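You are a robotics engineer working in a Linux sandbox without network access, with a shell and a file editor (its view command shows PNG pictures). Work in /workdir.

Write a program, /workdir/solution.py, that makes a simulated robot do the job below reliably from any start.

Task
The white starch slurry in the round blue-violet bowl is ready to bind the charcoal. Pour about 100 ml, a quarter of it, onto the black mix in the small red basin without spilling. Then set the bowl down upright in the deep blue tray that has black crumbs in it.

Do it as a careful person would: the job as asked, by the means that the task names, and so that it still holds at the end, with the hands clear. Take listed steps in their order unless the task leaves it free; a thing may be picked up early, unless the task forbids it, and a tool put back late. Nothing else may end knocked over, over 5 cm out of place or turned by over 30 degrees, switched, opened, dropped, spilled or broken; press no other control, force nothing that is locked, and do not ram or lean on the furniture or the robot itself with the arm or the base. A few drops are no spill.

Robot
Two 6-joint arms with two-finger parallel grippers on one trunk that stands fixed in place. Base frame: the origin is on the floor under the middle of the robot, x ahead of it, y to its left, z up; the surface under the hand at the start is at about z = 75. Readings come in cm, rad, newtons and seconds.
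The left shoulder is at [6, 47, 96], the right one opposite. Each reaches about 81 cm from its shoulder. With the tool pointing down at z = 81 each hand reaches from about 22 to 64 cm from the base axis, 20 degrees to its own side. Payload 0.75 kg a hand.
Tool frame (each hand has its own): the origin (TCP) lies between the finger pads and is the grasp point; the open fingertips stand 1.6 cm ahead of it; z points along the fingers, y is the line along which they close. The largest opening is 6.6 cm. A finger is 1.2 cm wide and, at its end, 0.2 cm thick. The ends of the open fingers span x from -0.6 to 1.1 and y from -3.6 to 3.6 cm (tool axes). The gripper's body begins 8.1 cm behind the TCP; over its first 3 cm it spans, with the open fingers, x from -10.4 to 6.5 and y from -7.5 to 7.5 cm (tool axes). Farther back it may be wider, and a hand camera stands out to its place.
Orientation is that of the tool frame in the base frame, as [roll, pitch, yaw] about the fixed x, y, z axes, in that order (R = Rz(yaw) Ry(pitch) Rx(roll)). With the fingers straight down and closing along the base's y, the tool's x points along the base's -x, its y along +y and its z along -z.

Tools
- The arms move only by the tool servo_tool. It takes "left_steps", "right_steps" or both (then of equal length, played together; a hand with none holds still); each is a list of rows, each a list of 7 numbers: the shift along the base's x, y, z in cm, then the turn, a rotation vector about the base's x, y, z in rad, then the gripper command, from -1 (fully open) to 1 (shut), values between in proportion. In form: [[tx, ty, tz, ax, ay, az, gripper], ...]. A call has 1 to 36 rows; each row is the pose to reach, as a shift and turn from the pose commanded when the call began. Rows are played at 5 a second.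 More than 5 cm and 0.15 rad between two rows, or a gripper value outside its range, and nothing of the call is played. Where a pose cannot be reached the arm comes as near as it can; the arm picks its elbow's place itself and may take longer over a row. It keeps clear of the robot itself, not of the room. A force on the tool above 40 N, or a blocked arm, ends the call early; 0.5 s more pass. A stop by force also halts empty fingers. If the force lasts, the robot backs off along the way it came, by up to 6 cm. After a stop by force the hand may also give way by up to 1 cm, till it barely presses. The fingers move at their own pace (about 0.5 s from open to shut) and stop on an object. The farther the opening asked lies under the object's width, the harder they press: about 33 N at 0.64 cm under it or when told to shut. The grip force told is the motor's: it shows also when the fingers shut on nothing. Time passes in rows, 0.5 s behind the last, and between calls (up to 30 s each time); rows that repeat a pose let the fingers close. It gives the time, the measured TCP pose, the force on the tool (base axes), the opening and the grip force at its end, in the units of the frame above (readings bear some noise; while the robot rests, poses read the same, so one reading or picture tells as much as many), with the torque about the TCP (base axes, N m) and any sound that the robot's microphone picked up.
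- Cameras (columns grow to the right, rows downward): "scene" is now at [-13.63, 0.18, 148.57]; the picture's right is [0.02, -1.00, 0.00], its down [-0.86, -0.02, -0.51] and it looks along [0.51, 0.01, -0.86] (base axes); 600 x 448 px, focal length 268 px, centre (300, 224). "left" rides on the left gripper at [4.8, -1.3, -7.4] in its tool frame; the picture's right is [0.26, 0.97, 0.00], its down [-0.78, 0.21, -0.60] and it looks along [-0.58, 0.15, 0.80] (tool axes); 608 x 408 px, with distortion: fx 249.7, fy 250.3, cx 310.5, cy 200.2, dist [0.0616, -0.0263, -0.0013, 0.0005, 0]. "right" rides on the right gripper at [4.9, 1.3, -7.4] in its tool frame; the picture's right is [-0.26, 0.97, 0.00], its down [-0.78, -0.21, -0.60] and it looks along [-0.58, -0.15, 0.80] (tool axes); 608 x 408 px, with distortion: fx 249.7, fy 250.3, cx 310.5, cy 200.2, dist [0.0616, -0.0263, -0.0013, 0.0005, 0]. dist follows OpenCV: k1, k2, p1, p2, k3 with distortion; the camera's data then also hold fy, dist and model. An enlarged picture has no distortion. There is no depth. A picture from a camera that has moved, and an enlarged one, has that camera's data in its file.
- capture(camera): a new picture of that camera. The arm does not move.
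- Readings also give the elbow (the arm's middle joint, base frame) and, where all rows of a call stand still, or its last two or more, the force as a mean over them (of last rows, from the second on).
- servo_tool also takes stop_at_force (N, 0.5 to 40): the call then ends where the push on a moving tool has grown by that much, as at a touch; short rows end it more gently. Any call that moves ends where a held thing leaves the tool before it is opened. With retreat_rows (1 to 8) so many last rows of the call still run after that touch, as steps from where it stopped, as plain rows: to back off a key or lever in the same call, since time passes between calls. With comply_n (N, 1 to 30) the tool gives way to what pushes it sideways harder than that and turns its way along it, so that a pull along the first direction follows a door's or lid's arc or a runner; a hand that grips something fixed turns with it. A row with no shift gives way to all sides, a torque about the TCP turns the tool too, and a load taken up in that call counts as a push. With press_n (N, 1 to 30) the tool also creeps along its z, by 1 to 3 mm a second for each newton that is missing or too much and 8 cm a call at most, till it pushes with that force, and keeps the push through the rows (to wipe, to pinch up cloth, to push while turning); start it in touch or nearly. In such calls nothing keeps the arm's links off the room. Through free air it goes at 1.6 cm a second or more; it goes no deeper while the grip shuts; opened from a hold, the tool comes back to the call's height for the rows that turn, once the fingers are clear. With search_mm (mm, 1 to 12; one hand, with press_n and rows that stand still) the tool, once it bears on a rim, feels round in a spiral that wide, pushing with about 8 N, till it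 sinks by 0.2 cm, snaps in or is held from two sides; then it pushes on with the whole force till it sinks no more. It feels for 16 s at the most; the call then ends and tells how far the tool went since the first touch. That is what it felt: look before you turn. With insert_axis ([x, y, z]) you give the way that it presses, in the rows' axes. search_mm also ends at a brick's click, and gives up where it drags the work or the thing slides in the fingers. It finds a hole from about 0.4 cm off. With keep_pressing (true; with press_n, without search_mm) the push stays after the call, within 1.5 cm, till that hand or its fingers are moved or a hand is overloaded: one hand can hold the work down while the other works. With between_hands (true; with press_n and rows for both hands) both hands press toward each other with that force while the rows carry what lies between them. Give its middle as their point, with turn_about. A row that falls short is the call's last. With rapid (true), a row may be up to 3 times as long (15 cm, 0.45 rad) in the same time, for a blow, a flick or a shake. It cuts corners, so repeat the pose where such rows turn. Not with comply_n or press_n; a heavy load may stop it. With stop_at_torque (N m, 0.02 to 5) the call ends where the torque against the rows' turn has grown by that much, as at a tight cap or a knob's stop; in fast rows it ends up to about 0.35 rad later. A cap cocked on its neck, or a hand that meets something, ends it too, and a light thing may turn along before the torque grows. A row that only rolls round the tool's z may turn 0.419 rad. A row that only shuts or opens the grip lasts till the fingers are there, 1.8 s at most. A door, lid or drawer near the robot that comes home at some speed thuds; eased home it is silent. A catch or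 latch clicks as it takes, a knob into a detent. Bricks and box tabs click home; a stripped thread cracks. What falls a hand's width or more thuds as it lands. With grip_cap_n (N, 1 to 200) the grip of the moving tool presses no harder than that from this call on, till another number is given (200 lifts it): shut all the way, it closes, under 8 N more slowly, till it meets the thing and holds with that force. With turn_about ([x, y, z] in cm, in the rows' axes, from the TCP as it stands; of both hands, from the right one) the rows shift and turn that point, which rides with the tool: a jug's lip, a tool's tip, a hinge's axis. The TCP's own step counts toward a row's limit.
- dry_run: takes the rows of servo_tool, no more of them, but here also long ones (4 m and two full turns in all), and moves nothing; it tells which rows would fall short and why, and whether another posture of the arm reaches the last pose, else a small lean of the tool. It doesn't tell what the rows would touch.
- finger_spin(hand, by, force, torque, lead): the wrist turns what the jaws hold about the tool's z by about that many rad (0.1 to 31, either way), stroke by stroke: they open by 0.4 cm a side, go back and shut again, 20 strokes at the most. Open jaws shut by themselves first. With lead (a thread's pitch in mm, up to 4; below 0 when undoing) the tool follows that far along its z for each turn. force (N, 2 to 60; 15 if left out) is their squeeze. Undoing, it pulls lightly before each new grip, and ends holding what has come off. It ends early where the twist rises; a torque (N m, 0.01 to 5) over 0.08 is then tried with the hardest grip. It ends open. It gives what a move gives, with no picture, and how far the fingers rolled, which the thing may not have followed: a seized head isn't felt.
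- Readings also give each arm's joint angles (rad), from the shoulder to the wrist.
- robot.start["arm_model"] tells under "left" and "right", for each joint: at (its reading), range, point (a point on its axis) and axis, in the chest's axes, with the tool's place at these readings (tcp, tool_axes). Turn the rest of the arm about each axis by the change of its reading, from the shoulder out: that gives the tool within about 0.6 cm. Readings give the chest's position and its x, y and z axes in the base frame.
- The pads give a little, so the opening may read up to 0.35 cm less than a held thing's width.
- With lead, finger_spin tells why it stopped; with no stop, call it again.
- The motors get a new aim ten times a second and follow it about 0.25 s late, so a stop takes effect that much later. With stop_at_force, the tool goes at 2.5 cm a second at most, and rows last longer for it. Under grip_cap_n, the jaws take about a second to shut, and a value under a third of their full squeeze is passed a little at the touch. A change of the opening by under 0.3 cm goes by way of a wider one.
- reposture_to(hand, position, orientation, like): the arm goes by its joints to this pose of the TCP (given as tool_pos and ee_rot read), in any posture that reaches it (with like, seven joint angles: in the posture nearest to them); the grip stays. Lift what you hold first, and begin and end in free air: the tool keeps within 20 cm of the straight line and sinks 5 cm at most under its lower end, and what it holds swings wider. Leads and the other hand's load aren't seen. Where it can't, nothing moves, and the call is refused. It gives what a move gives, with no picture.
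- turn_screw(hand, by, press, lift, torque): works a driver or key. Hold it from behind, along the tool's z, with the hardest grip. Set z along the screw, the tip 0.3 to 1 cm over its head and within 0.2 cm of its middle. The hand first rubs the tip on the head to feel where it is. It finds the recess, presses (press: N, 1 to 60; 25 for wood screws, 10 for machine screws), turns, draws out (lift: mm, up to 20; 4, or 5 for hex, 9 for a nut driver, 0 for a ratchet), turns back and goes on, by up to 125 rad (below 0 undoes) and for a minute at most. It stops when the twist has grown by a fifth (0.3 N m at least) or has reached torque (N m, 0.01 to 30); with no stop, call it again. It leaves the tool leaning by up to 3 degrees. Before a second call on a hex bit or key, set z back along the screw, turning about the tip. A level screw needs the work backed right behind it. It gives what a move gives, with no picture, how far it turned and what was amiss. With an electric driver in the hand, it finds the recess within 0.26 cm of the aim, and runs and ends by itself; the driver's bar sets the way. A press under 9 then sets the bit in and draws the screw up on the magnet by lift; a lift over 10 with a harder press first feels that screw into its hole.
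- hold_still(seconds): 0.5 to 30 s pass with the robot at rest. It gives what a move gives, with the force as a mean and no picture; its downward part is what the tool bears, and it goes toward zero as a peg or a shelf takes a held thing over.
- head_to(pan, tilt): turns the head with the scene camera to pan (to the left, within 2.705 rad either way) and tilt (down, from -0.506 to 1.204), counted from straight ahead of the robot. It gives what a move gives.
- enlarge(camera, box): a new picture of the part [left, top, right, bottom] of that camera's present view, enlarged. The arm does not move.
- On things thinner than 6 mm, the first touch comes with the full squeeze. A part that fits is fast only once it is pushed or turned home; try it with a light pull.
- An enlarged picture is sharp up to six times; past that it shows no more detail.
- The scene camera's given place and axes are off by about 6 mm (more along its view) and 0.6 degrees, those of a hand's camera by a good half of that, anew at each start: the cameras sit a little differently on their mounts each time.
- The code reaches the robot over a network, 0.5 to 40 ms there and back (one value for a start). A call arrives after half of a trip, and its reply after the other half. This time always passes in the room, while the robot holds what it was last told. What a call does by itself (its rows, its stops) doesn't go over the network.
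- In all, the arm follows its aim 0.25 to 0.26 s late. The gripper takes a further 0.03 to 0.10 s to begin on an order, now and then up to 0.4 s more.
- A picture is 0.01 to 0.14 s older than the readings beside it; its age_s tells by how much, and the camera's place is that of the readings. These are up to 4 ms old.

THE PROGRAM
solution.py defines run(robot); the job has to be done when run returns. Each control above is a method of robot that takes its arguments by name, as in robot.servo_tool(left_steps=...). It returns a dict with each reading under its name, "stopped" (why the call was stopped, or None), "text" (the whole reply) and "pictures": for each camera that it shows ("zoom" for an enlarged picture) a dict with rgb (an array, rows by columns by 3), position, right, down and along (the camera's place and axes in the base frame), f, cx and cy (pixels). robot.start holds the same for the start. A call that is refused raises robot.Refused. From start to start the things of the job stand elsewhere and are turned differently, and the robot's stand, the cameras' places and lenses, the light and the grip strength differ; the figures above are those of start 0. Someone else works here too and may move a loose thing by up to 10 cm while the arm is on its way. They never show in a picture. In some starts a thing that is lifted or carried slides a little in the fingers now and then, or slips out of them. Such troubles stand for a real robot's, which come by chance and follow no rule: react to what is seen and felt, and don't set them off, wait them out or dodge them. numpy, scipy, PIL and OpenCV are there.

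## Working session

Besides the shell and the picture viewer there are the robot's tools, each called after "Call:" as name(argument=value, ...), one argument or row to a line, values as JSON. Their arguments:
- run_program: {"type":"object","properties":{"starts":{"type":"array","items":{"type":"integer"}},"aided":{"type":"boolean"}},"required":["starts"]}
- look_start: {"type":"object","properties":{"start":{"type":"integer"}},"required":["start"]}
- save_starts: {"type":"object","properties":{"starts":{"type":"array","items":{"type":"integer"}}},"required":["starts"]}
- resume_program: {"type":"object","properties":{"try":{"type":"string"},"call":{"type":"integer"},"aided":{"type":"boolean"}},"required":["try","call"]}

Start 0 reads:
time_s: 0.0
left_tool_pos: [31.66, 15.89, 107.29]
left_ee_rot: [3.131, -0.007, 3.14]
left_contact_force: [0.3, 0.9, 0.7]
left_wrist_torque: [0.04, -0.02, 0.0]
left_gripper_width: 6.6
left_finger_force: 0.0
left_joint angles: [0.881, 0.161, 0.0, 1.323, 0.0, 1.67, 0.88]
left_elbow: [12.87, 39.03, 124.26]
right_tool_pos: [27.83, -7.98, 108.23]
right_ee_rot: [-3.131, -0.005, -3.14]
right_contact_force: [0.5, 0.9, 0.5]
right_wrist_torque: [0.0, -0.01, 0.02]
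right_gripper_width: 6.59
right_finger_force: 0.1
right_joint angles: [1.061, 0.335, 0.0, 1.038, 0.0, 1.778, 1.058]
right_elbow: [13.69, -33.45, 122.23]
chest position: [-0.0, -0.01, 95.98]
chest axes: [[1.0, 0.0, 0.0], [0.0, 1.0, 0.0], [0.0, 0.0, 1.0]]
head pan, tilt: [0.024, 1.03]
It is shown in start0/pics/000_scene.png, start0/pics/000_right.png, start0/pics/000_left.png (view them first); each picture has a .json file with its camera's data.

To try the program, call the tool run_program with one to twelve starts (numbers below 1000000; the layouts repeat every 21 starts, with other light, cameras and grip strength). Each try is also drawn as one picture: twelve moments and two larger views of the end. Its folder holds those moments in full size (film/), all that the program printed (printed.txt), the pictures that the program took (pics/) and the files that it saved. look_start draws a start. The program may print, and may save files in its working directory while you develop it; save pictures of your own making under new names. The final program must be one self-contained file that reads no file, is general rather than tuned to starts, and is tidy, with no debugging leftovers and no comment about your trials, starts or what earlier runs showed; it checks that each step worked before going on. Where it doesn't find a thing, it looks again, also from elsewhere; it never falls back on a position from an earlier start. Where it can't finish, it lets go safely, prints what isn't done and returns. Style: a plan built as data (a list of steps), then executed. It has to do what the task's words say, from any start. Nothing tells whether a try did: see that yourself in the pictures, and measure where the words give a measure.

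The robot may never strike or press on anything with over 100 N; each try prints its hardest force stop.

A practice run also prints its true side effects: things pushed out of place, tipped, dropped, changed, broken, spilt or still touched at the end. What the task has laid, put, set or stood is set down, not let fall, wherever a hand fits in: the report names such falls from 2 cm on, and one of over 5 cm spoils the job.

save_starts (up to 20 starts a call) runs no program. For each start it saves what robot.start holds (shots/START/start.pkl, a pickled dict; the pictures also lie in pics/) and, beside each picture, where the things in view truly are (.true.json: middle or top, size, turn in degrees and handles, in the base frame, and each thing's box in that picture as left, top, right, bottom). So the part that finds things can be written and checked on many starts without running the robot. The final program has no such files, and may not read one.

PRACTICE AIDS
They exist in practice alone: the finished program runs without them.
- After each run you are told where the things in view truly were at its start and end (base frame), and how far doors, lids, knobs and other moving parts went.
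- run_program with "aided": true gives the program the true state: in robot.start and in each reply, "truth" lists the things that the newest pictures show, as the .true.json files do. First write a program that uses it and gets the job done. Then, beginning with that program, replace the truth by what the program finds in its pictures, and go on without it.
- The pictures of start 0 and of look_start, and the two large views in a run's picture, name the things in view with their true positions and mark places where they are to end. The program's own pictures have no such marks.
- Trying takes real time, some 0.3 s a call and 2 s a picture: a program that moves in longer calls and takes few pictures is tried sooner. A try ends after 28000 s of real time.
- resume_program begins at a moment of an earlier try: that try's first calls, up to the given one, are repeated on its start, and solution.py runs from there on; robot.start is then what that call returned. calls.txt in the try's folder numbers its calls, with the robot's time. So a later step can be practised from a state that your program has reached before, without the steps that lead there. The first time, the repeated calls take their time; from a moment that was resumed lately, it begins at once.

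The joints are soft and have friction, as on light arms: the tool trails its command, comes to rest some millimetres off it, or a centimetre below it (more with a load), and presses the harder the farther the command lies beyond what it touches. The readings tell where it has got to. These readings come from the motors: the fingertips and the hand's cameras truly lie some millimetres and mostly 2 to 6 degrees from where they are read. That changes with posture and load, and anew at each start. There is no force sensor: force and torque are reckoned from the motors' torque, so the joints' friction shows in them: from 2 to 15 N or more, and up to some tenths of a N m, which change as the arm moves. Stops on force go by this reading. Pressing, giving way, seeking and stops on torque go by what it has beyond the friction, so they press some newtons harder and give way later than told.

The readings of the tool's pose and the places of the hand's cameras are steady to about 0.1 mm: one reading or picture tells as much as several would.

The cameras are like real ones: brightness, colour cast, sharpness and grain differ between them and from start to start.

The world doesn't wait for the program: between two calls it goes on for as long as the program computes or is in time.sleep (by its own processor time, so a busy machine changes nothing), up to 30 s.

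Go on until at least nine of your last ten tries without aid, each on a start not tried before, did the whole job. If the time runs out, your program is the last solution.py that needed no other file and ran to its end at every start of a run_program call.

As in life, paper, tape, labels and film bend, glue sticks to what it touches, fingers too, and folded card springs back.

```bash
cd /workdir; ls -laR . | head -50; cat start0/pics/*.json; nproc; python3 -c "import cv2, scipy, numpy; print(cv2.__version__, scipy.__version__, numpy.__version__)"
```

```text
.:
total 16
drwxr-xr-x  4 agent agent 4096 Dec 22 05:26 .
drwxr-xr-x 22 root  root  4096 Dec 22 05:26 ..
drwxr-xr-x  2 agent agent 4096 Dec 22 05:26 pics
drwxr-xr-x  3 agent agent 4096 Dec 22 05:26 start0

./pics:
total 8
drwxr-xr-x 2 agent agent 4096 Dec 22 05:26 .
drwxr-xr-x 4 agent agent 4096 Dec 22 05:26 ..

./start0:
total 12
drwxr-xr-x 3 agent agent 4096 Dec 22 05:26 .
drwxr-xr-x 4 agent agent 4096 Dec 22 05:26 ..
drwxr-xr-x 2 agent agent 4096 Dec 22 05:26 pics

./start0/pics:
total 1040
drwxr-xr-x 2 agent agent   4096 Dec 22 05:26 .
drwxr-xr-x 3 agent agent   4096 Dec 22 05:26 ..
-rw-r--r-- 1 agent agent    273 Jan  1  1970 000_left.json
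-rw-r--r-- 1 agent agent 310369 Jan  1  1970 000_left.png
-rw-r--r-- 1 agent agent    275 Jan  1  1970 000_right.json
-rw-r--r-- 1 agent agent 339920 Jan  1  1970 000_right.png
-rw-r--r-- 1 agent agent    196 Jan  1  1970 000_scene.json
-rw-r--r-- 1 agent agent 392225 Jan  1  1970 000_scene.png
{"position": [26.81, 14.4, 114.73], "right": [-0.2552, 0.9669, 0.0104], "down": [0.7799, 0.1995, 0.5932], "along": [0.5715, 0.1595, -0.805], "f": 249.7, "cx": 310.5, "cy": 200.2, "fy": 250.3, "dist": [0.0616, -0.0263, -0.0013, 0.0005, 0], "model": "radial", "age_s": 0.048}{"position": [23.03, -6.68, 115.62], "right": [0.2541, 0.9671, -0.0109], "down": [0.7784, -0.1979, 0.5958], "along": [0.574, -0.1599, -0.8031], "f": 249.7, "cx": 310.5, "cy": 200.2, "fy": 250.3, "dist": [0.0616, -0.0263, -0.0013, 0.0005, 0], "model": "radial", "age_s": 0.05}{"position": [-13.63, 0.18, 148.57], "right": [0.0241, -0.9997, 0.0], "down": [-0.8571, -0.0207, -0.5147], "along": [0.5146, 0.0124, -0.8574], "f": 267.5, "cx": 300.0, "cy": 224.0, "age_s": 0.024}2
4.12.0 1.16.1 2.3.5
```

View /workdir/start0/pics/000_scene.png

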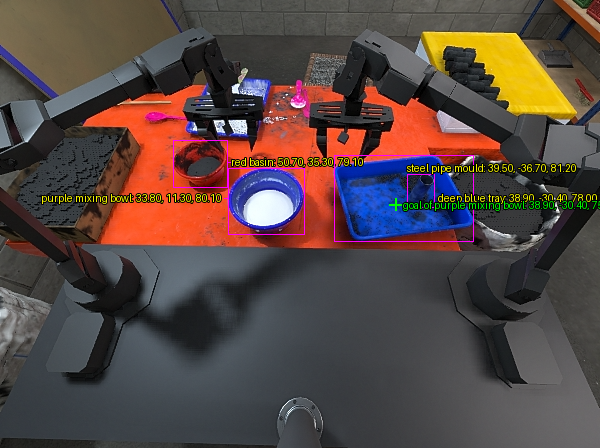

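View /workdir/start0/pics/000_right.png

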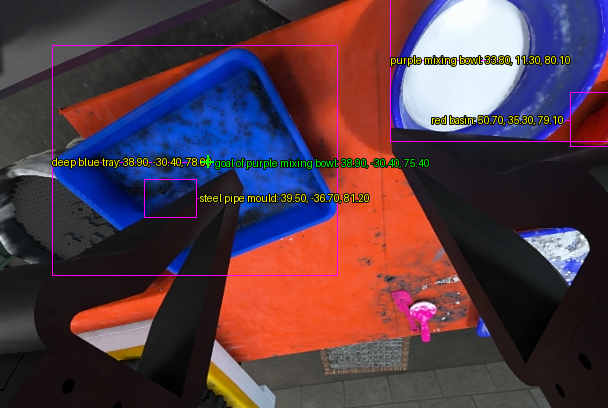

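View /workdir/start0/pics/000_left.png

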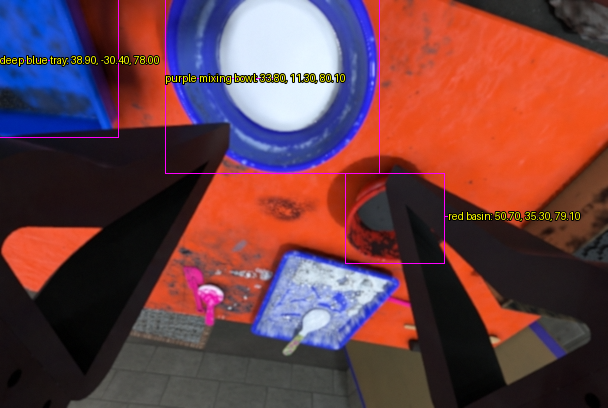

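Call:
save_starts(
  starts=[0,1,2,3,4,5,6,7,8,9,10,11,12,13,14,15,16,17,18,19],
)

```text
shots/0: start.pkl, pics/000_scene.true.json, pics/000_right.true.json, pics/000_left.true.json
shots/1: start.pkl, pics/000_scene.true.json, pics/000_right.true.json, pics/000_left.true.json
shots/2: start.pkl, pics/000_scene.true.json, pics/000_right.true.json, pics/000_left.true.json
shots/3: start.pkl, pics/000_scene.true.json, pics/000_right.true.json, pics/000_left.true.json
shots/4: start.pkl, pics/000_scene.true.json, pics/000_right.true.json, pics/000_left.true.json
shots/5: start.pkl, pics/000_scene.true.json, pics/000_right.true.json, pics/000_left.true.json
shots/6: start.pkl, pics/000_scene.true.json, pics/000_right.true.json, pics/000_left.true.json
shots/7: start.pkl, pics/000_scene.true.json, pics/000_right.true.json, pics/000_left.true.json
shots/8: start.pkl, pics/000_scene.true.json, pics/000_right.true.json, pics/000_left.true.json
shots/9: start.pkl, pics/000_scene.true.json, pics/000_right.true.json, pics/000_left.true.json
shots/10: start.pkl, pics/000_scene.true.json, pics/000_right.true.json, pics/000_left.true.json
shots/11: start.pkl, pics/000_scene.true.json, pics/000_right.true.json, pics/000_left.true.json
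shots/12: start.pkl, pics/000_scene.true.json, pics/000_right.true.json, pics/000_left.true.json
shots/13: start.pkl, pics/000_scene.true.json, pics/000_right.true.json, pics/000_left.true.json
shots/14: start.pkl, pics/000_scene.true.json, pics/000_right.true.json, pics/000_left.true.json
shots/15: start.pkl, pics/000_scene.true.json, pics/000_right.true.json, pics/000_left.true.json
shots/16: start.pkl, pics/000_scene.true.json, pics/000_right.true.json, pics/000_left.true.json
shots/17: start.pkl, pics/000_scene.true.json, pics/000_right.true.json, pics/000_left.true.json
shots/18: start.pkl, pics/000_scene.true.json, pics/000_right.true.json, pics/000_left.true.json
shots/19: start.pkl, pics/000_scene.true.json, pics/000_right.true.json, pics/000_left.true.json
```

Call:
look_start(
  start=1,
)

```text
time_s: 0.0
left_tool_pos: [30.51, 18.1, 110.72]
left_ee_rot: [3.131, -0.005, 3.141]
left_contact_force: [-0.6, -0.6, -0.2]
left_wrist_torque: [-0.05, -0.01, 0.0]
left_gripper_width: 6.62
left_finger_force: 0.0
left_joint angles: [0.869, 0.091, 0.0, 1.3, -0.002, 1.763, 0.867]
left_elbow: [11.5, 40.33, 125.58]
right_tool_pos: [34.15, -9.39, 103.56]
right_ee_rot: [-3.131, -0.009, -3.141]
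right_contact_force: [0.0, 0.2, 1.3]
right_wrist_torque: [0.0, -0.03, 0.0]
right_gripper_width: 6.59
right_finger_force: 0.0
right_joint angles: [0.929, 0.407, 0.0, 1.087, 0.0, 1.663, 0.927]
right_elbow: [16.3, -33.03, 121.24]
chest position: [-0.0, -0.0, 95.98]
chest axes: [[1.0, 0.0, 0.0], [0.0, 1.0, 0.0], [0.0, 0.0, 1.0]]
head pan, tilt: [-0.063, 0.876]
pictures: runs/002_start1/pics/000_scene.png, runs/002_start1/pics/000_right.png, runs/002_start1/pics/000_left.png
```

```bash
cd /workdir; cat shots/0/pics/000_scene.true.json; echo; python3 -c "
import pickle,json
d=pickle.load(open('shots/0/start.pkl','rb'))
for k,v in d.items():
    if k=='pictures':
        for c,p in v.items(): print(c,{a:(b if a!='rgb' else b.shape) for a,b in p.items()})
    else: print(k,repr(v))
"; ls shots/0/pics
```

```text
{"time_s": 0.0, "things": [{"name": "purple mixing bowl", "centre": [33.8, 11.3, 80.1], "size": [22.6, 22.2, 10.3], "yaw": -174.0, "tilt": 0, "foot_top_z": [75.0, 85.3], "box": [228, 168, 304, 234]}, {"name": "red basin", "centre": [50.7, 35.3, 79.1], "size": [17.9, 17.7, 8.2], "yaw": -10.0, "tilt": 0, "foot_top_z": [75.0, 83.2], "box": [173, 140, 227, 187]}, {"name": "blue tray", "top": [38.9, -30.4, 75.4], "size": [32.8, 24.4], "yaw": 99.0}, {"name": "deep blue tray", "centre": [38.9, -30.4, 78.0], "size": [37.7, 29.3, 6.0], "yaw": 99.0, "tilt": 0, "foot_top_z": [75.0, 81.0], "box": [334, 155, 473, 241]}, {"name": "steel pipe mould", "centre": [39.5, -36.7, 81.2], "size": [4.1, 4.1, 11.6], "yaw": -158.0, "tilt": 0, "foot_top_z": [75.4, 87.0], "box": [407, 174, 434, 207]}]}
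stopped None
text 'time_s: 0.0\nleft_tool_pos: [31.66, 15.89, 107.29]\nleft_ee_rot: [3.131, -0.007, 3.14]\nleft_contact_force: [0.3, 0.9, 0.7]\nleft_wrist_torque: [0.04, -0.02, 0.0]\nleft_gripper_width: 6.6\nleft_finger_force: 0.0\nleft_joint angles: [0.881, 0.161, 0.0, 1.323, 0.0, 1.67, 0.88]\nleft_elbow: [12.87, 39.03, 124.26]\nright_tool_pos: [27.83, -7.98, 108.23]\nright_ee_rot: [-3.131, -0.005, -3.14]\nright_contact_force: [0.5, 0.9, 0.5]\nright_wrist_torque: [0.0, -0.01, 0.02]\nright_gripper_width: 6.59\nright_finger_force: 0.1\nright_joint angles: [1.061, 0.335, 0.0, 1.038, 0.0, 1.778, 1.058]\nright_elbow: [13.69, -33.45, 122.23]\nchest position: [-0.0, -0.01, 95.98]\nchest axes: [[1.0, 0.0, 0.0], [0.0, 1.0, 0.0], [0.0, 0.0, 1.0]]\nhead pan, tilt: [0.024, 1.03]'
time_s 0.0
left_tool_pos [31.66, 15.89, 107.29]
left_ee_rot [3.131, -0.007, 3.14]
left_contact_force [0.3, 0.9, 0.7]
left_wrist_torque [0.04, -0.02, 0.0]
left_gripper_width 6.6
left_finger_force 0.0
left_joint angles [0.881, 0.161, 0.0, 1.323, 0.0, 1.67, 0.88]
left_elbow [12.87, 39.03, 124.26]
right_tool_pos [27.83, -7.98, 108.23]
right_ee_rot [-3.131, -0.005, -3.14]
right_contact_force [0.5, 0.9, 0.5]
right_wrist_torque [0.0, -0.01, 0.02]
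right_gripper_width 6.59
right_finger_force 0.1
right_joint angles [1.061, 0.335, 0.0, 1.038, 0.0, 1.778, 1.058]
right_elbow [13.69, -33.45, 122.23]
chest position [-0.0, -0.01, 95.98]
chest axes [[1.0, 0.0, 0.0], [0.0, 1.0, 0.0], [0.0, 0.0, 1.0]]
head pan, tilt [0.024, 1.03]
scene {'position': array([-13.63,   0.18, 148.57]), 'right': array([ 0.0241, -0.9997,  0.    ]), 'down': array([-0.8571, -0.0207, -0.5147]), 'along': array([ 0.5146,  0.0124, -0.8574]), 'f': 267.5, 'cx': 300.0, 'cy': 224.0, 'age_s': 0.024, 'rgb': (448, 600, 3)}
right {'position': array([ 23.03,  -6.68, 115.62]), 'right': array([ 0.2541,  0.9671, -0.0109]), 'down': array([ 0.7784, -0.1979,  0.5958]), 'along': array([ 0.574 , -0.1599, -0.8031]), 'f': 249.7, 'cx': 310.5, 'cy': 200.2, 'fy': 250.3, 'dist': array([ 0.0616, -0.0263, -0.0013,  0.0005,  0.    ]), 'model': 'radial', 'age_s': 0.05, 'rgb': (408, 608, 3)}
left {'position': array([ 26.81,  14.4 , 114.73]), 'right': array([-0.2552,  0.9669,  0.0104]), 'down': array([0.7799, 0.1995, 0.5932]), 'along': array([ 0.5715,  0.1595, -0.805 ]), 'f': 249.7, 'cx': 310.5, 'cy': 200.2, 'fy': 250.3, 'dist': array([ 0.0616, -0.0263, -0.0013,  0.0005,  0.    ]), 'model': 'radial', 'age_s': 0.048, 'rgb': (408, 608, 3)}
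arm_model {'left': {'at': [0.88104, 0.16109, 0.0, 1.32244, 0.00035, 1.6708, 0.8793], 'range': [[-3.05433, 3.05433], [-1.81514, 1.22173], [0.0, 0.0], [0.03491, 3.10669], [-3.05433, 3.05433], [-1.8326, 2.19911], [-3.05433, 3.05433]], 'point': [[6.0, 47.0, -4.8], [6.0, 47.0, 0.0], [6.0, 47.0, 0.0], [12.8, 38.76, 28.66], [25.48, 23.39, 30.4], [31.82, 15.7, 31.27], [31.73, 15.8, 20.8]], 'axis': [[0.0, 0.0, -1.0], [0.7714, 0.6364, 0.0], [0.0, 0.0, 0.0], [0.7714, 0.6364, 0.0], [-0.634, 0.7684, -0.0872], [0.7714, 0.6364, -0.0003], [0.0084, -0.0097, 0.9999]], 'slides': [False, False, False, False, False, False, False], 'tcp': [31.66, 15.9, 11.3], 'tool_axes': [[-1.0, 0.0009, 0.0076], [0.001, 1.0, 0.0097], [-0.0076, 0.0097, -0.9999]]}, 'right': {'at': [1.06029, 0.3358, 0.0, 1.03917, 0.00035, 1.77814, 1.05784], 'range': [[-3.05433, 3.05433], [-1.81514, 1.22173], [0.0, 0.0], [0.03491, 3.10669], [-3.05433, 3.05433], [-1.8326, 2.19911], [-3.05433, 3.05433]], 'point': [[6.0, -47.0, -4.81], [6.0, -47.0, 0.0], [6.0, -47.0, 0.0], [13.58, -33.47, 26.36], [23.16, -16.35, 30.25], [27.95, -7.79, 32.2], [27.89, -7.9, 21.73]], 'axis': [[0.0, 0.0, 1.0], [-0.8725, 0.4886, 0.0], [0.0, 0.0, 0.0], [-0.8725, 0.4886, 0.0], [0.4792, 0.8558, 0.1946], [-0.8726, 0.4885, 0.0003], [-0.0059, -0.0098, -0.9999]], 'slides': [False, False, False, False, False, False, False], 'tcp': [27.84, -7.99, 12.23], 'tool_axes': [[-1.0, -0.0018, 0.0051], [-0.0018, 1.0, -0.0098], [-0.0051, -0.0098, -0.9999]]}}
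000_left.json
000_left.png
000_left.true.json
000_right.json
000_right.png
000_right.true.json
000_scene.json
000_scene.png
000_scene.true.json
```

Call:
save_starts(
  starts=[20,21,22,23,24,25,26,27,28,29,30,31,32,33,34,35,36,37,38,39],
)

```text
shots/20: start.pkl, pics/000_scene.true.json, pics/000_right.true.json, pics/000_left.true.json
shots/21: start.pkl, pics/000_scene.true.json, pics/000_right.true.json, pics/000_left.true.json
shots/22: start.pkl, pics/000_scene.true.json, pics/000_right.true.json, pics/000_left.true.json
shots/23: start.pkl, pics/000_scene.true.json, pics/000_right.true.json, pics/000_left.true.json
shots/24: start.pkl, pics/000_scene.true.json, pics/000_right.true.json, pics/000_left.true.json
shots/25: start.pkl, pics/000_scene.true.json, pics/000_right.true.json, pics/000_left.true.json
shots/26: start.pkl, pics/000_scene.true.json, pics/000_right.true.json, pics/000_left.true.json
shots/27: start.pkl, pics/000_scene.true.json, pics/000_right.true.json, pics/000_left.true.json
shots/28: start.pkl, pics/000_scene.true.json, pics/000_right.true.json, pics/000_left.true.json
shots/29: start.pkl, pics/000_scene.true.json, pics/000_right.true.json, pics/000_left.true.json
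shots/30: start.pkl, pics/000_scene.true.json, pics/000_right.true.json, pics/000_left.true.json
shots/31: start.pkl, pics/000_scene.true.json, pics/000_right.true.json, pics/000_left.true.json
shots/32: start.pkl, pics/000_scene.true.json, pics/000_right.true.json, pics/000_left.true.json
shots/33: start.pkl, pics/000_scene.true.json, pics/000_right.true.json, pics/000_left.true.json
shots/34: start.pkl, pics/000_scene.true.json, pics/000_right.true.json, pics/000_left.true.json
shots/35: start.pkl, pics/000_scene.true.json, pics/000_right.true.json, pics/000_left.true.json
shots/36: start.pkl, pics/000_scene.true.json, pics/000_right.true.json, pics/000_left.true.json
shots/37: start.pkl, pics/000_scene.true.json, pics/000_right.true.json, pics/000_left.true.json
shots/38: start.pkl, pics/000_scene.true.json, pics/000_right.true.json, pics/000_left.true.json
shots/39: start.pkl, pics/000_scene.true.json, pics/000_right.true.json, pics/000_left.true.json
```

View /workdir/runs/002_start1/pics/000_scene.png

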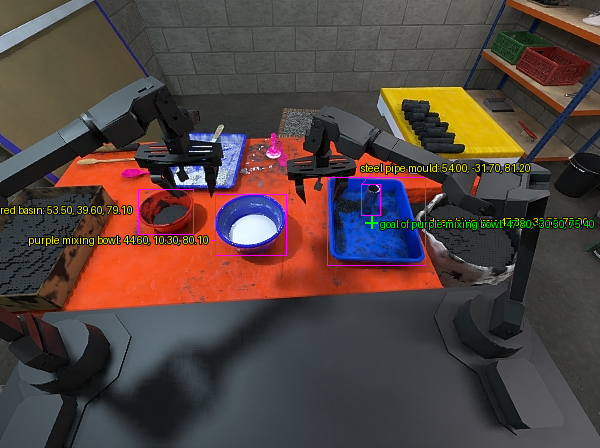

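```bash
cd /workdir; cat > tab.py <<'E'
import json,pickle,numpy as np
for s in range(40):
    T={}
    for c in ['left','right','scene']:
        for t in json.load(open(f'shots/{s}/pics/000_{c}.true.json'))['things']: T[t['name']]=t
    d=pickle.load(open(f'shots/{s}/start.pkl','rb'))
    b=T['purple mixing bowl'];r=T['red basin'];t=T['deep blue tray'];p=T.get('steel pipe mould')
    a=np.radians(t['yaw']);R=np.array([[np.cos(a),np.sin(a)],[-np.sin(a),np.cos(a)]])
    pl=R@(np.array(p['centre'][:2])-t['centre'][:2]) if p else None
    print(s,'bowl',b['centre'],b['size'],'basin',r['centre'],r['size'],'tray',t['centre'],t['size'],t['yaw'],'pipe',p and p['centre'],pl.round(1) if p else None,d['head pan, tilt'],set(T)-{'purple mixing bowl','red basin','deep blue tray','steel pipe mould','blue tray'})
E
python3 tab.py
python3 -c "
from PIL import Image
for k in range(2):
    W=Image.new('RGB',(1800,448*4))
    for i in range(12):
        W.paste(Image.open(f'shots/{k*12+i}/pics/000_scene.png'),((i%3)*600,(i//3)*448))
    W.save(f'm{k}.png')
"
```

```text
0 bowl [33.8, 11.3, 80.1] [22.6, 22.2, 10.3] basin [50.7, 35.3, 79.1] [17.9, 17.7, 8.2] tray [38.9, -30.4, 78.0] [37.7, 29.3, 6.0] 99.0 pipe [39.5, -36.7, 81.2] [-6.3  0.4] [0.024, 1.03] set()
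1 bowl [44.6, 10.3, 80.1] [22.6, 22.2, 10.3] basin [53.5, 39.6, 79.1] [17.9, 17.7, 8.2] tray [47.8, -30.5, 78.0] [37.7, 29.3, 6.0] 174.0 pipe [54.0, -31.7, 81.2] [-6.3  0.5] [-0.063, 0.876] set()
2 bowl [41.4, 5.5, 80.1] [22.6, 22.2, 10.3] basin [50.5, 37.4, 79.1] [17.9, 17.7, 8.2] tray [44.9, -37.9, 78.0] [37.7, 29.3, 6.0] 38.0 pipe [39.7, -41.5, 81.2] [-6.3  0.4] [-0.084, 0.953] set()
3 bowl [52.0, -3.0, 80.1] [22.6, 22.2, 10.3] basin [56.4, 20.8, 79.1] [17.9, 17.7, 8.2] tray [44.5, -35.1, 78.0] [37.7, 29.3, 6.0] 167.0 pipe [50.5, -37.0, 81.2] [-6.3  0.5] [0.005, 0.986] set()
4 bowl [47.0, 2.0, 80.1] [22.6, 22.2, 10.3] basin [49.7, 37.8, 79.1] [17.9, 17.7, 8.2] tray [41.9, -35.7, 78.0] [37.7, 29.3, 6.0] 79.0 pipe [40.3, -41.8, 81.2] [-6.3  0.4] [-0.098, 1.058] set()
5 bowl [43.6, 6.4, 80.1] [22.6, 22.2, 10.3] basin [53.0, 29.6, 79.1] [17.9, 17.7, 8.2] tray [43.1, -32.0, 78.0] [37.7, 29.3, 6.0] -161.0 pipe [49.2, -30.4, 81.2] [-6.3  0.5] [-0.183, 0.782] set()
6 bowl [48.5, -0.9, 80.1] [22.6, 22.2, 10.3] basin [57.5, 33.9, 79.1] [17.9, 17.7, 8.2] tray [44.5, -38.7, 78.0] [37.7, 29.3, 6.0] 95.0 pipe [44.6, -45.0, 81.2] [-6.3  0.4] [-0.143, 0.737] set()
7 bowl [38.8, 6.4, 80.1] [22.6, 22.2, 10.3] basin [49.4, 35.4, 79.1] [17.9, 17.7, 8.2] tray [46.0, -38.5, 78.0] [37.7, 29.3, 6.0] -131.0 pipe [50.4, -34.0, 81.2] [-6.3  0.4] [-0.211, 0.859] set()Traceback (most recent call last):
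  File "/workdir/tab.py", line 7, in <module>
    b=T['purple mixing bowl'];r=T['red basin'];t=T['deep blue tray'];p=T.get('steel pipe mould')
                                                 ~^^^^^^^^^^^^^^^^^^
KeyError: 'deep blue tray'
```

View /workdir/m0.png

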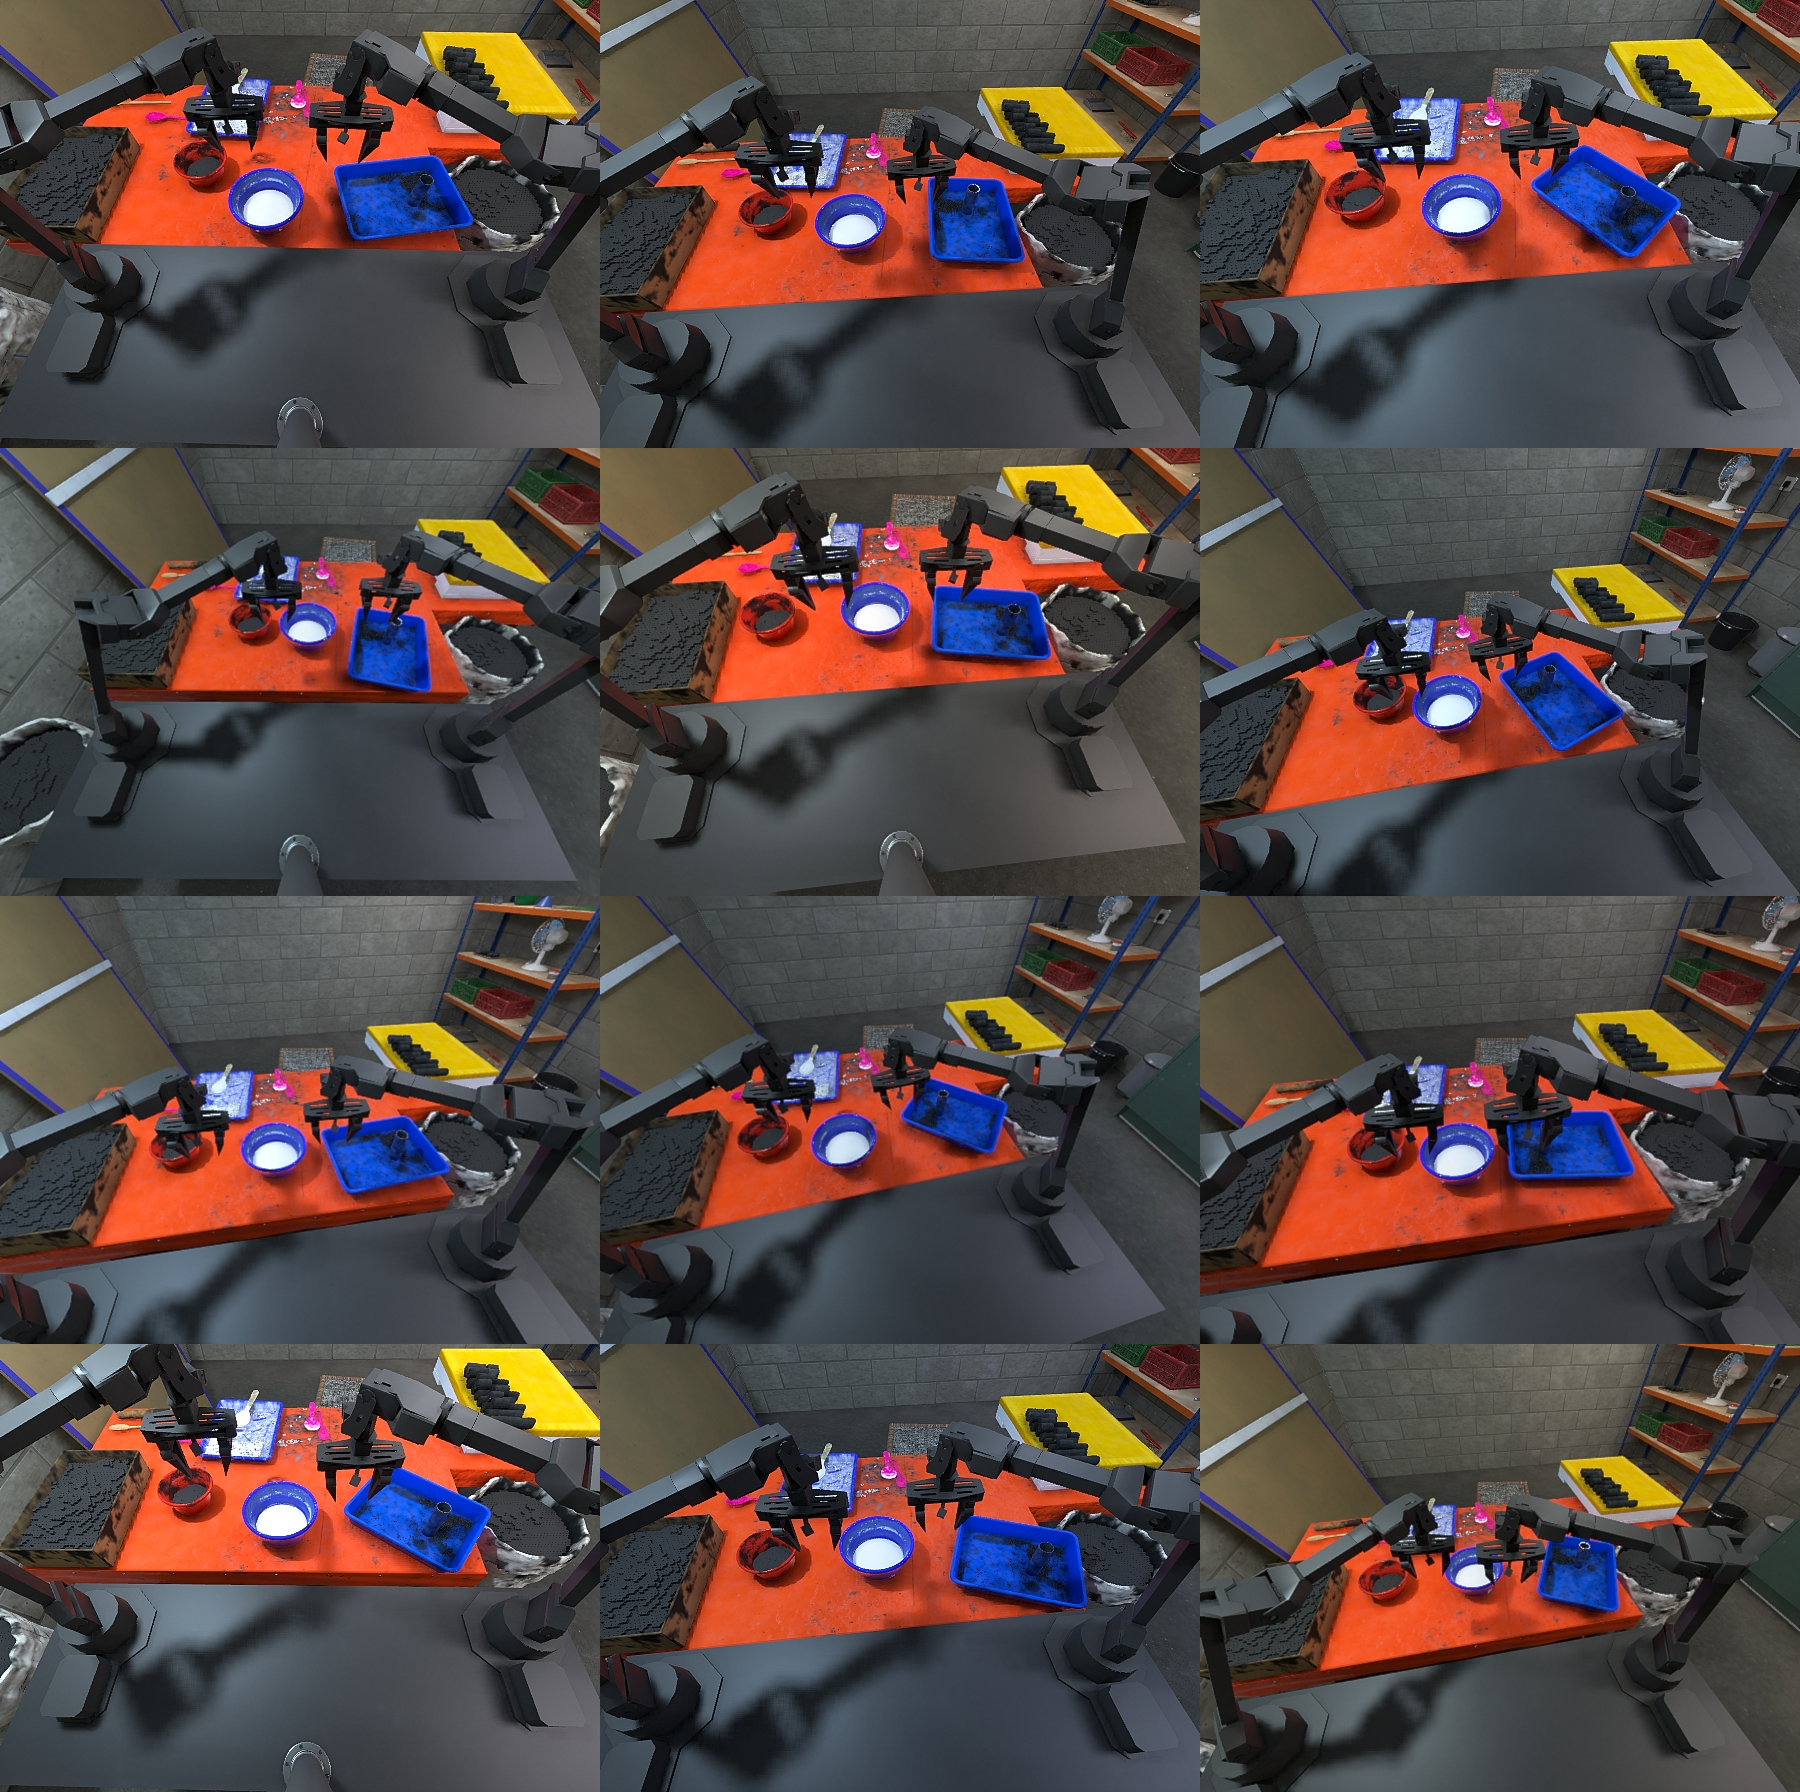

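```bash
cd /workdir; cat > tab.py <<'E'
import json,pickle,numpy as np
for s in range(40):
    T={}
    for c in ['left','right','scene']:
        for t in json.load(open(f'shots/{s}/pics/000_{c}.true.json'))['things']: T[t['name']]=t
    d=pickle.load(open(f'shots/{s}/start.pkl','rb'))
    b=T.get('purple mixing bowl');r=T.get('red basin');t=T.get('blue tray');p=T.get('steel pipe mould')
    pl=None
    if t and p:
        a=np.radians(t['yaw']);R=np.array([[np.cos(a),np.sin(a)],[-np.sin(a),np.cos(a)]])
        pl=(R@(np.array(p['centre'][:2])-t['top'][:2])).round(1)
    print(s,'bowl',b and b['centre'],b and b['yaw'],'basin',r and r['centre'],'tray',t and (t['top'],t['yaw']),'pipe',p and p['centre'],pl,d['head pan, tilt'],set(T)-{'purple mixing bowl','red basin','deep blue tray','steel pipe mould','blue tray'}, round(d['pictures']['scene']['f']),d['pictures']['scene']['position'],d['chest position'])
E
python3 tab.py; cat shots/8/pics/000_scene.true.json
```

```text
0 bowl [33.8, 11.3, 80.1] -174.0 basin [50.7, 35.3, 79.1] tray ([38.9, -30.4, 75.4], 99.0) pipe [39.5, -36.7, 81.2] [-6.3  0.4] [0.024, 1.03] set() 268 [-13.63   0.18 148.57] [-0.0, -0.01, 95.98]
1 bowl [44.6, 10.3, 80.1] 70.0 basin [53.5, 39.6, 79.1] tray ([47.8, -30.5, 75.4], 174.0) pipe [54.0, -31.7, 81.2] [-6.3  0.5] [-0.063, 0.876] set() 268 [-12.66  -0.51 149.73] [-0.0, -0.0, 95.98]
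2 bowl [41.4, 5.5, 80.1] -168.0 basin [50.5, 37.4, 79.1] tray ([44.9, -37.9, 75.4], 38.0) pipe [39.7, -41.5, 81.2] [-6.3  0.4] [-0.084, 0.953] set() 297 [-13.13  -0.64 149.13] [0.0, -0.0, 95.99]
3 bowl [52.0, -3.0, 80.1] 90.0 basin [56.4, 20.8, 79.1] tray ([44.5, -35.1, 75.4], 167.0) pipe [50.5, -37.0, 81.2] [-6.3  0.5] [0.005, 0.986] set() 225 [-1.3320e+01  4.0000e-02  1.4889e+02] [-0.01, 0.01, 96.02]
4 bowl [47.0, 2.0, 80.1] 90.0 basin [49.7, 37.8, 79.1] tray ([41.9, -35.7, 75.4], 79.0) pipe [40.3, -41.8, 81.2] [-6.3  0.4] [-0.098, 1.058] set() 262 [-13.85  -0.67 148.37] [-0.0, 0.01, 96.0]
5 bowl [43.6, 6.4, 80.1] 92.0 basin [53.0, 29.6, 79.1] tray ([43.1, -32.0, 75.4], -161.0) pipe [49.2, -30.4, 81.2] [-6.3  0.5] [-0.183, 0.782] set() 253 [-12.27  -1.57 150.53] [0.01, 0.01, 95.98]
6 bowl [48.5, -0.9, 80.1] -172.0 basin [57.5, 33.9, 79.1] tray ([44.5, -38.7, 75.4], 95.0) pipe [44.6, -45.0, 81.2] [-6.3  0.4] [-0.143, 0.737] set() 260 [-12.    -1.25 150.92] [-0.01, 0.0, 96.0]
7 bowl [38.8, 6.4, 80.1] -2.0 basin [49.4, 35.4, 79.1] tray ([46.0, -38.5, 75.4], -131.0) pipe [50.4, -34.0, 81.2] [-6.3  0.4] [-0.211, 0.859] set() 230 [-12.73  -1.72 149.88] [0.0, -0.02, 96.0]
8 bowl [49.7, 2.5, 80.1] 97.0 basin [58.4, 28.0, 79.1] tray ([51.7, -32.5, 75.4], -97.0) pipe [53.0, -26.3, 81.2] [-6.3  0.5] [-0.145, 0.737] set() 294 [-12.02  -1.26 150.91] [-0.02, 0.01, 96.0]
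9 bowl [42.4, 8.3, 80.1] 114.0 basin [53.8, 39.9, 79.1] tray ([45.3, -33.8, 75.4], 53.0) pipe [41.2, -38.6, 81.2] [-6.3  0.4] [0.007, 1.045] set() 281 [-1.3730e+01  5.0000e-02  1.4846e+02] [-0.0, -0.01, 95.99]
10 bowl [45.4, 0.5, 80.1] 166.0 basin [48.0, 33.7, 79.1] tray ([38.9, -41.7, 75.4], 69.0) pipe [36.3, -47.4, 81.2] [-6.3  0.4] [-0.106, 0.935] set() 288 [-13.04  -0.83 149.26] [-0.0, 0.02, 95.98]
11 bowl [52.9, -3.8, 80.1] 180.0 basin [56.0, 30.6, 79.1] tray ([49.0, -46.1, 75.4], 154.0) pipe None None [-0.19, 0.81] set() 241 [-12.43  -1.59 150.27] [0.01, -0.0, 96.01]
12 bowl [38.0, 1.6, 80.1] 110.0 basin [59.7, 30.7, 79.1] tray ([48.7, -42.8, 75.4], 166.0) pipe None None [-0.241, 0.852] set() 236 [-12.74  -1.96 149.94] [0.02, 0.02, 96.02]
13 bowl [40.8, -4.9, 80.1] 168.0 basin [48.2, 26.4, 79.1] tray ([45.3, -42.2, 75.4], -93.0) pipe [46.1, -35.9, 81.2] [-6.3  0.5] [-0.077, 0.887] set() 258 [-12.73  -0.62 149.65] [0.01, -0.0, 96.0]
14 bowl [47.6, 5.8, 80.1] 47.0 basin [54.2, 34.2, 79.1] tray ([45.2, -39.0, 75.4], 52.0) pipe [41.0, -43.7, 81.2] [-6.3  0.4] [-0.195, 1.018] set() 241 [-13.67  -1.39 148.66] [0.01, -0.01, 96.02]
15 bowl [49.2, -0.7, 80.1] -2.0 basin [53.5, 23.2, 79.1] tray ([39.3, -37.7, 75.4], 96.0) pipe [39.5, -44.0, 81.2] [-6.3  0.5] [-0.127, 1.026] set() 296 [-13.65  -0.9  148.6 ] [0.0, 0.02, 96.0]
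16 bowl [48.5, 12.1, 80.1] -28.0 basin [51.4, 41.6, 79.1] tray ([45.0, -34.1, 75.4], 151.0) pipe [50.3, -37.6, 81.2] [-6.3  0.5] [0.079, 0.878] set() 224 [-12.67   0.63 149.72] [-0.01, 0.0, 95.98]
17 bowl [47.0, -3.0, 80.1] 90.0 basin [48.0, 21.4, 79.1] tray ([48.4, -40.4, 75.4], 118.0) pipe [50.9, -46.2, 81.2] [-6.3  0.5] [-0.229, 1.042] set() 302 [-13.89  -1.6  148.49] [0.01, -0.0, 96.0]
18 bowl [34.3, 1.5, 80.1] -1.0 basin [49.1, 28.1, 79.1] tray ([43.7, -37.6, 75.4], -172.0) pipe [50.0, -37.2, 81.2] [-6.3  0.5] [-0.096, 0.88] set() 298 [-12.7   -0.77 149.71] [-0.0, 0.03, 96.0]
19 bowl [36.4, 0.8, 80.1] 169.0 basin [50.6, 30.9, 79.1] tray ([43.8, -32.3, 75.4], 180.0) pipe [50.1, -32.8, 81.2] [-6.3  0.5] [-0.052, 1.011] set() 290 [-13.51  -0.38 148.7 ] [-0.01, 0.01, 96.02]
20 bowl [46.6, -1.1, 80.1] 97.0 basin [53.0, 30.2, 79.1] tray ([43.4, -37.4, 75.4], -178.0) pipe [49.7, -37.6, 81.2] [-6.3  0.4] [-0.145, 0.955] set() 288 [-13.21  -1.09 149.12] [0.0, 0.03, 96.01]
21 bowl [33.8, 11.3, 80.1] -174.0 basin [50.7, 35.3, 79.1] tray ([38.9, -30.4, 75.4], 99.0) pipe [39.5, -36.7, 81.2] [-6.3  0.4] [-0.061, 1.114] set() 231 [-14.24  -0.39 148.  ] [-0.01, -0.02, 96.01]
22 bowl [44.6, 10.3, 80.1] 70.0 basin [53.5, 39.6, 79.1] tray ([47.8, -30.5, 75.4], 174.0) pipe [54.0, -31.7, 81.2] [-6.3  0.5] [0.07, 0.731] set() 233 [-11.91   0.61 150.96] [0.01, -0.01, 95.97]
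23 bowl [41.4, 5.5, 80.1] -168.0 basin [50.5, 37.4, 79.1] tray ([44.9, -37.9, 75.4], 38.0) pipe None None [-0.061, 0.761] set() 246 [-12.04  -0.52 150.7 ] [0.0, 0.0, 96.01]
24 bowl [52.0, -3.0, 80.1] 90.0 basin [56.4, 20.8, 79.1] tray ([44.5, -35.1, 75.4], 167.0) pipe [50.5, -37.0, 81.2] [-6.3  0.5] [-0.113, 0.712] set() 235 [-11.86  -1.01 151.14] [0.0, -0.0, 96.0]
25 bowl [47.0, 2.0, 80.1] 90.0 basin [49.7, 37.8, 79.1] tray ([41.9, -35.7, 75.4], 79.0) pipe [40.3, -41.8, 81.2] [-6.3  0.4] [-0.099, 0.731] set() 249 [-11.94  -0.88 150.95] [0.0, 0.0, 95.98]
26 bowl [43.6, 6.4, 80.1] 92.0 basin [53.0, 29.6, 79.1] tray ([43.1, -32.0, 75.4], -161.0) pipe [49.2, -30.4, 81.2] [-6.3  0.5] [0.04, 0.902] set() 265 [-12.8    0.32 149.54] [0.02, 0.01, 95.99]
27 bowl [48.5, -0.9, 80.1] -172.0 basin [57.5, 33.9, 79.1] tray ([44.5, -38.7, 75.4], 95.0) pipe [44.6, -45.0, 81.2] [-6.3  0.4] [-0.072, 0.99] set() 255 [-13.37  -0.53 148.86] [0.01, -0.0, 96.01]
28 bowl [38.8, 6.4, 80.1] -2.0 basin [49.4, 35.4, 79.1] tray ([46.0, -38.5, 75.4], -131.0) pipe [50.4, -34.0, 81.2] [-6.3  0.4] [-0.129, 0.965] set() 279 [-13.25  -0.96 149.04] [-0.0, 0.0, 96.0]
29 bowl [49.7, 2.5, 80.1] 97.0 basin [58.4, 28.0, 79.1] tray ([51.7, -32.5, 75.4], -97.0) pipe [53.0, -26.3, 81.2] [-6.3  0.5] [-0.019, 0.963] set() 300 [-1.3180e+01 -1.4000e-01  1.4906e+02] [-0.01, 0.01, 95.99]
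30 bowl [42.4, 8.3, 80.1] 114.0 basin [53.8, 39.9, 79.1] tray ([45.3, -33.8, 75.4], 53.0) pipe [41.2, -38.6, 81.2] [-6.3  0.4] [-0.148, 0.855] set() 247 [-12.62  -1.2  149.9 ] [-0.02, -0.0, 95.97]
31 bowl [45.4, 0.5, 80.1] 166.0 basin [48.0, 33.7, 79.1] tray ([38.9, -41.7, 75.4], 69.0) pipe None None [-0.136, 1.03] set() 300 [-13.68  -0.97 148.57] [0.0, -0.01, 95.98]
32 bowl [52.9, -3.8, 80.1] 180.0 basin [56.0, 30.6, 79.1] tray ([49.0, -46.1, 75.4], 154.0) pipe None None [-0.099, 0.913] set() 288 [-12.9   -0.77 149.44] [-0.01, -0.0, 96.0]
33 bowl [38.0, 1.6, 80.1] 111.0 basin [59.7, 30.7, 79.1] tray ([48.7, -42.8, 75.4], 166.0) pipe None None [-0.155, 1.025] set() 302 [-13.66  -1.11 148.62] [-0.01, -0.01, 96.01]
34 bowl [40.8, -4.9, 80.1] 168.0 basin [48.2, 26.4, 79.1] tray ([45.3, -42.2, 75.4], -93.0) pipe [46.1, -35.9, 81.2] [-6.3  0.5] [-0.075, 1.019] set() 294 [-13.57  -0.54 148.65] [-0.0, 0.01, 96.01]
35 bowl [47.6, 5.8, 80.1] 47.0 basin [54.2, 34.2, 79.1] tray ([45.2, -39.0, 75.4], 52.0) pipe [41.0, -43.7, 81.2] [-6.3  0.4] [-0.202, 0.838] set() 262 [-12.59  -1.67 150.05] [0.0, 0.01, 95.99]
36 bowl [49.2, -0.7, 80.1] -2.0 basin [53.5, 23.2, 79.1] tray ([39.3, -37.7, 75.4], 96.0) pipe [39.5, -44.0, 81.2] [-6.3  0.5] [-0.253, 0.892] set() 298 [-12.98  -1.99 149.62] [0.0, -0.01, 95.99]
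37 bowl [48.5, 12.1, 80.1] -28.0 basin [51.4, 41.6, 79.1] tray ([45.0, -34.1, 75.4], 151.0) pipe [50.3, -37.6, 81.2] [-6.3  0.5] [-0.051, 0.822] set() 243 [-12.35  -0.42 150.18] [0.0, -0.0, 95.99]
38 bowl [47.0, -3.0, 80.1] 90.0 basin [48.0, 21.4, 79.1] tray ([48.4, -40.4, 75.4], 118.0) pipe None None [-0.302, 0.817] set() 256 [-12.7   -2.5  150.22] [-0.0, 0.02, 96.0]
39 bowl [34.3, 1.5, 80.1] -1.0 basin [49.1, 28.1, 79.1] tray ([43.7, -37.6, 75.4], -172.0) pipe [50.0, -37.2, 81.2] [-6.3  0.5] [-0.188, 0.953] set() 274 [-13.24  -1.43 149.13] [-0.01, 0.01, 95.99]
{"time_s": 0.0, "things": [{"name": "purple mixing bowl", "centre": [49.7, 2.5, 80.1], "size": [22.6, 22.2, 10.3], "yaw": 97.0, "tilt": 0, "foot_top_z": [75.0, 85.3], "box": [219, 227, 294, 292]}, {"name": "red basin", "centre": [58.4, 28.0, 79.1], "size": [17.9, 17.7, 8.2], "yaw": 92.0, "tilt": 0, "foot_top_z": [75.0, 83.2], "box": [147, 232, 205, 275]}, {"name": "blue tray", "top": [51.7, -32.5, 75.4], "size": [32.8, 24.4], "yaw": -97.0}, {"name": "steel pipe mould", "centre": [53.0, -26.3, 81.2], "size": [4.1, 4.1, 11.6], "yaw": 5.0, "tilt": 0, "foot_top_z": [75.4, 87.0], "box": [338, 227, 352, 259]}]}
```

```bash
cd /workdir; cat > solution.py <<'E'
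import numpy as np, pickle, os, time
from scipy.spatial.transform import Rotation as Rot
def run(robot):
    print(os.getcwd())
    s=robot.start
    print(s.get('truth'))
    def line(d,rv,n,g=-1): return [list(np.array(d)*(i+1)/n)+list(np.array(rv)*(i+1)/n)+[g] for i in range(n)]
    l=np.array(s['left_tool_pos']);r=np.array(s['right_tool_pos'])
    o=robot.servo_tool(left_steps=line(np.array([24,52,112])-l,[0,0,0],16),right_steps=line(np.array([24,-52,112])-r,[0,0,0],16))
    print(o['text'],o.keys(),o['pictures'].keys())
    o=robot.head_to(pan=0,tilt=0.9)
    print(o['text'],o['pictures'].keys())
    o=robot.capture(camera='scene')
    print(o['text'],o['pictures'].keys(),o.get('truth'))
    out={'scene':o['pictures']['scene']}
    for t in o['truth']['things'] if isinstance(o['truth'],dict) else o['truth']:
        if 'box' in t:
            b=t['box']
            z=robot.enlarge(camera='scene',box=[b[0]-8,b[1]-8,b[2]+8,b[3]+8])
            print(z['text'],{k:(v if k!='rgb' else v.shape) for k,v in z['pictures']['zoom'].items()})
            out[t['name']]=z['pictures']['zoom']
    pickle.dump(out,open('z.pkl','wb'))
E
```

```text
(no output)
```

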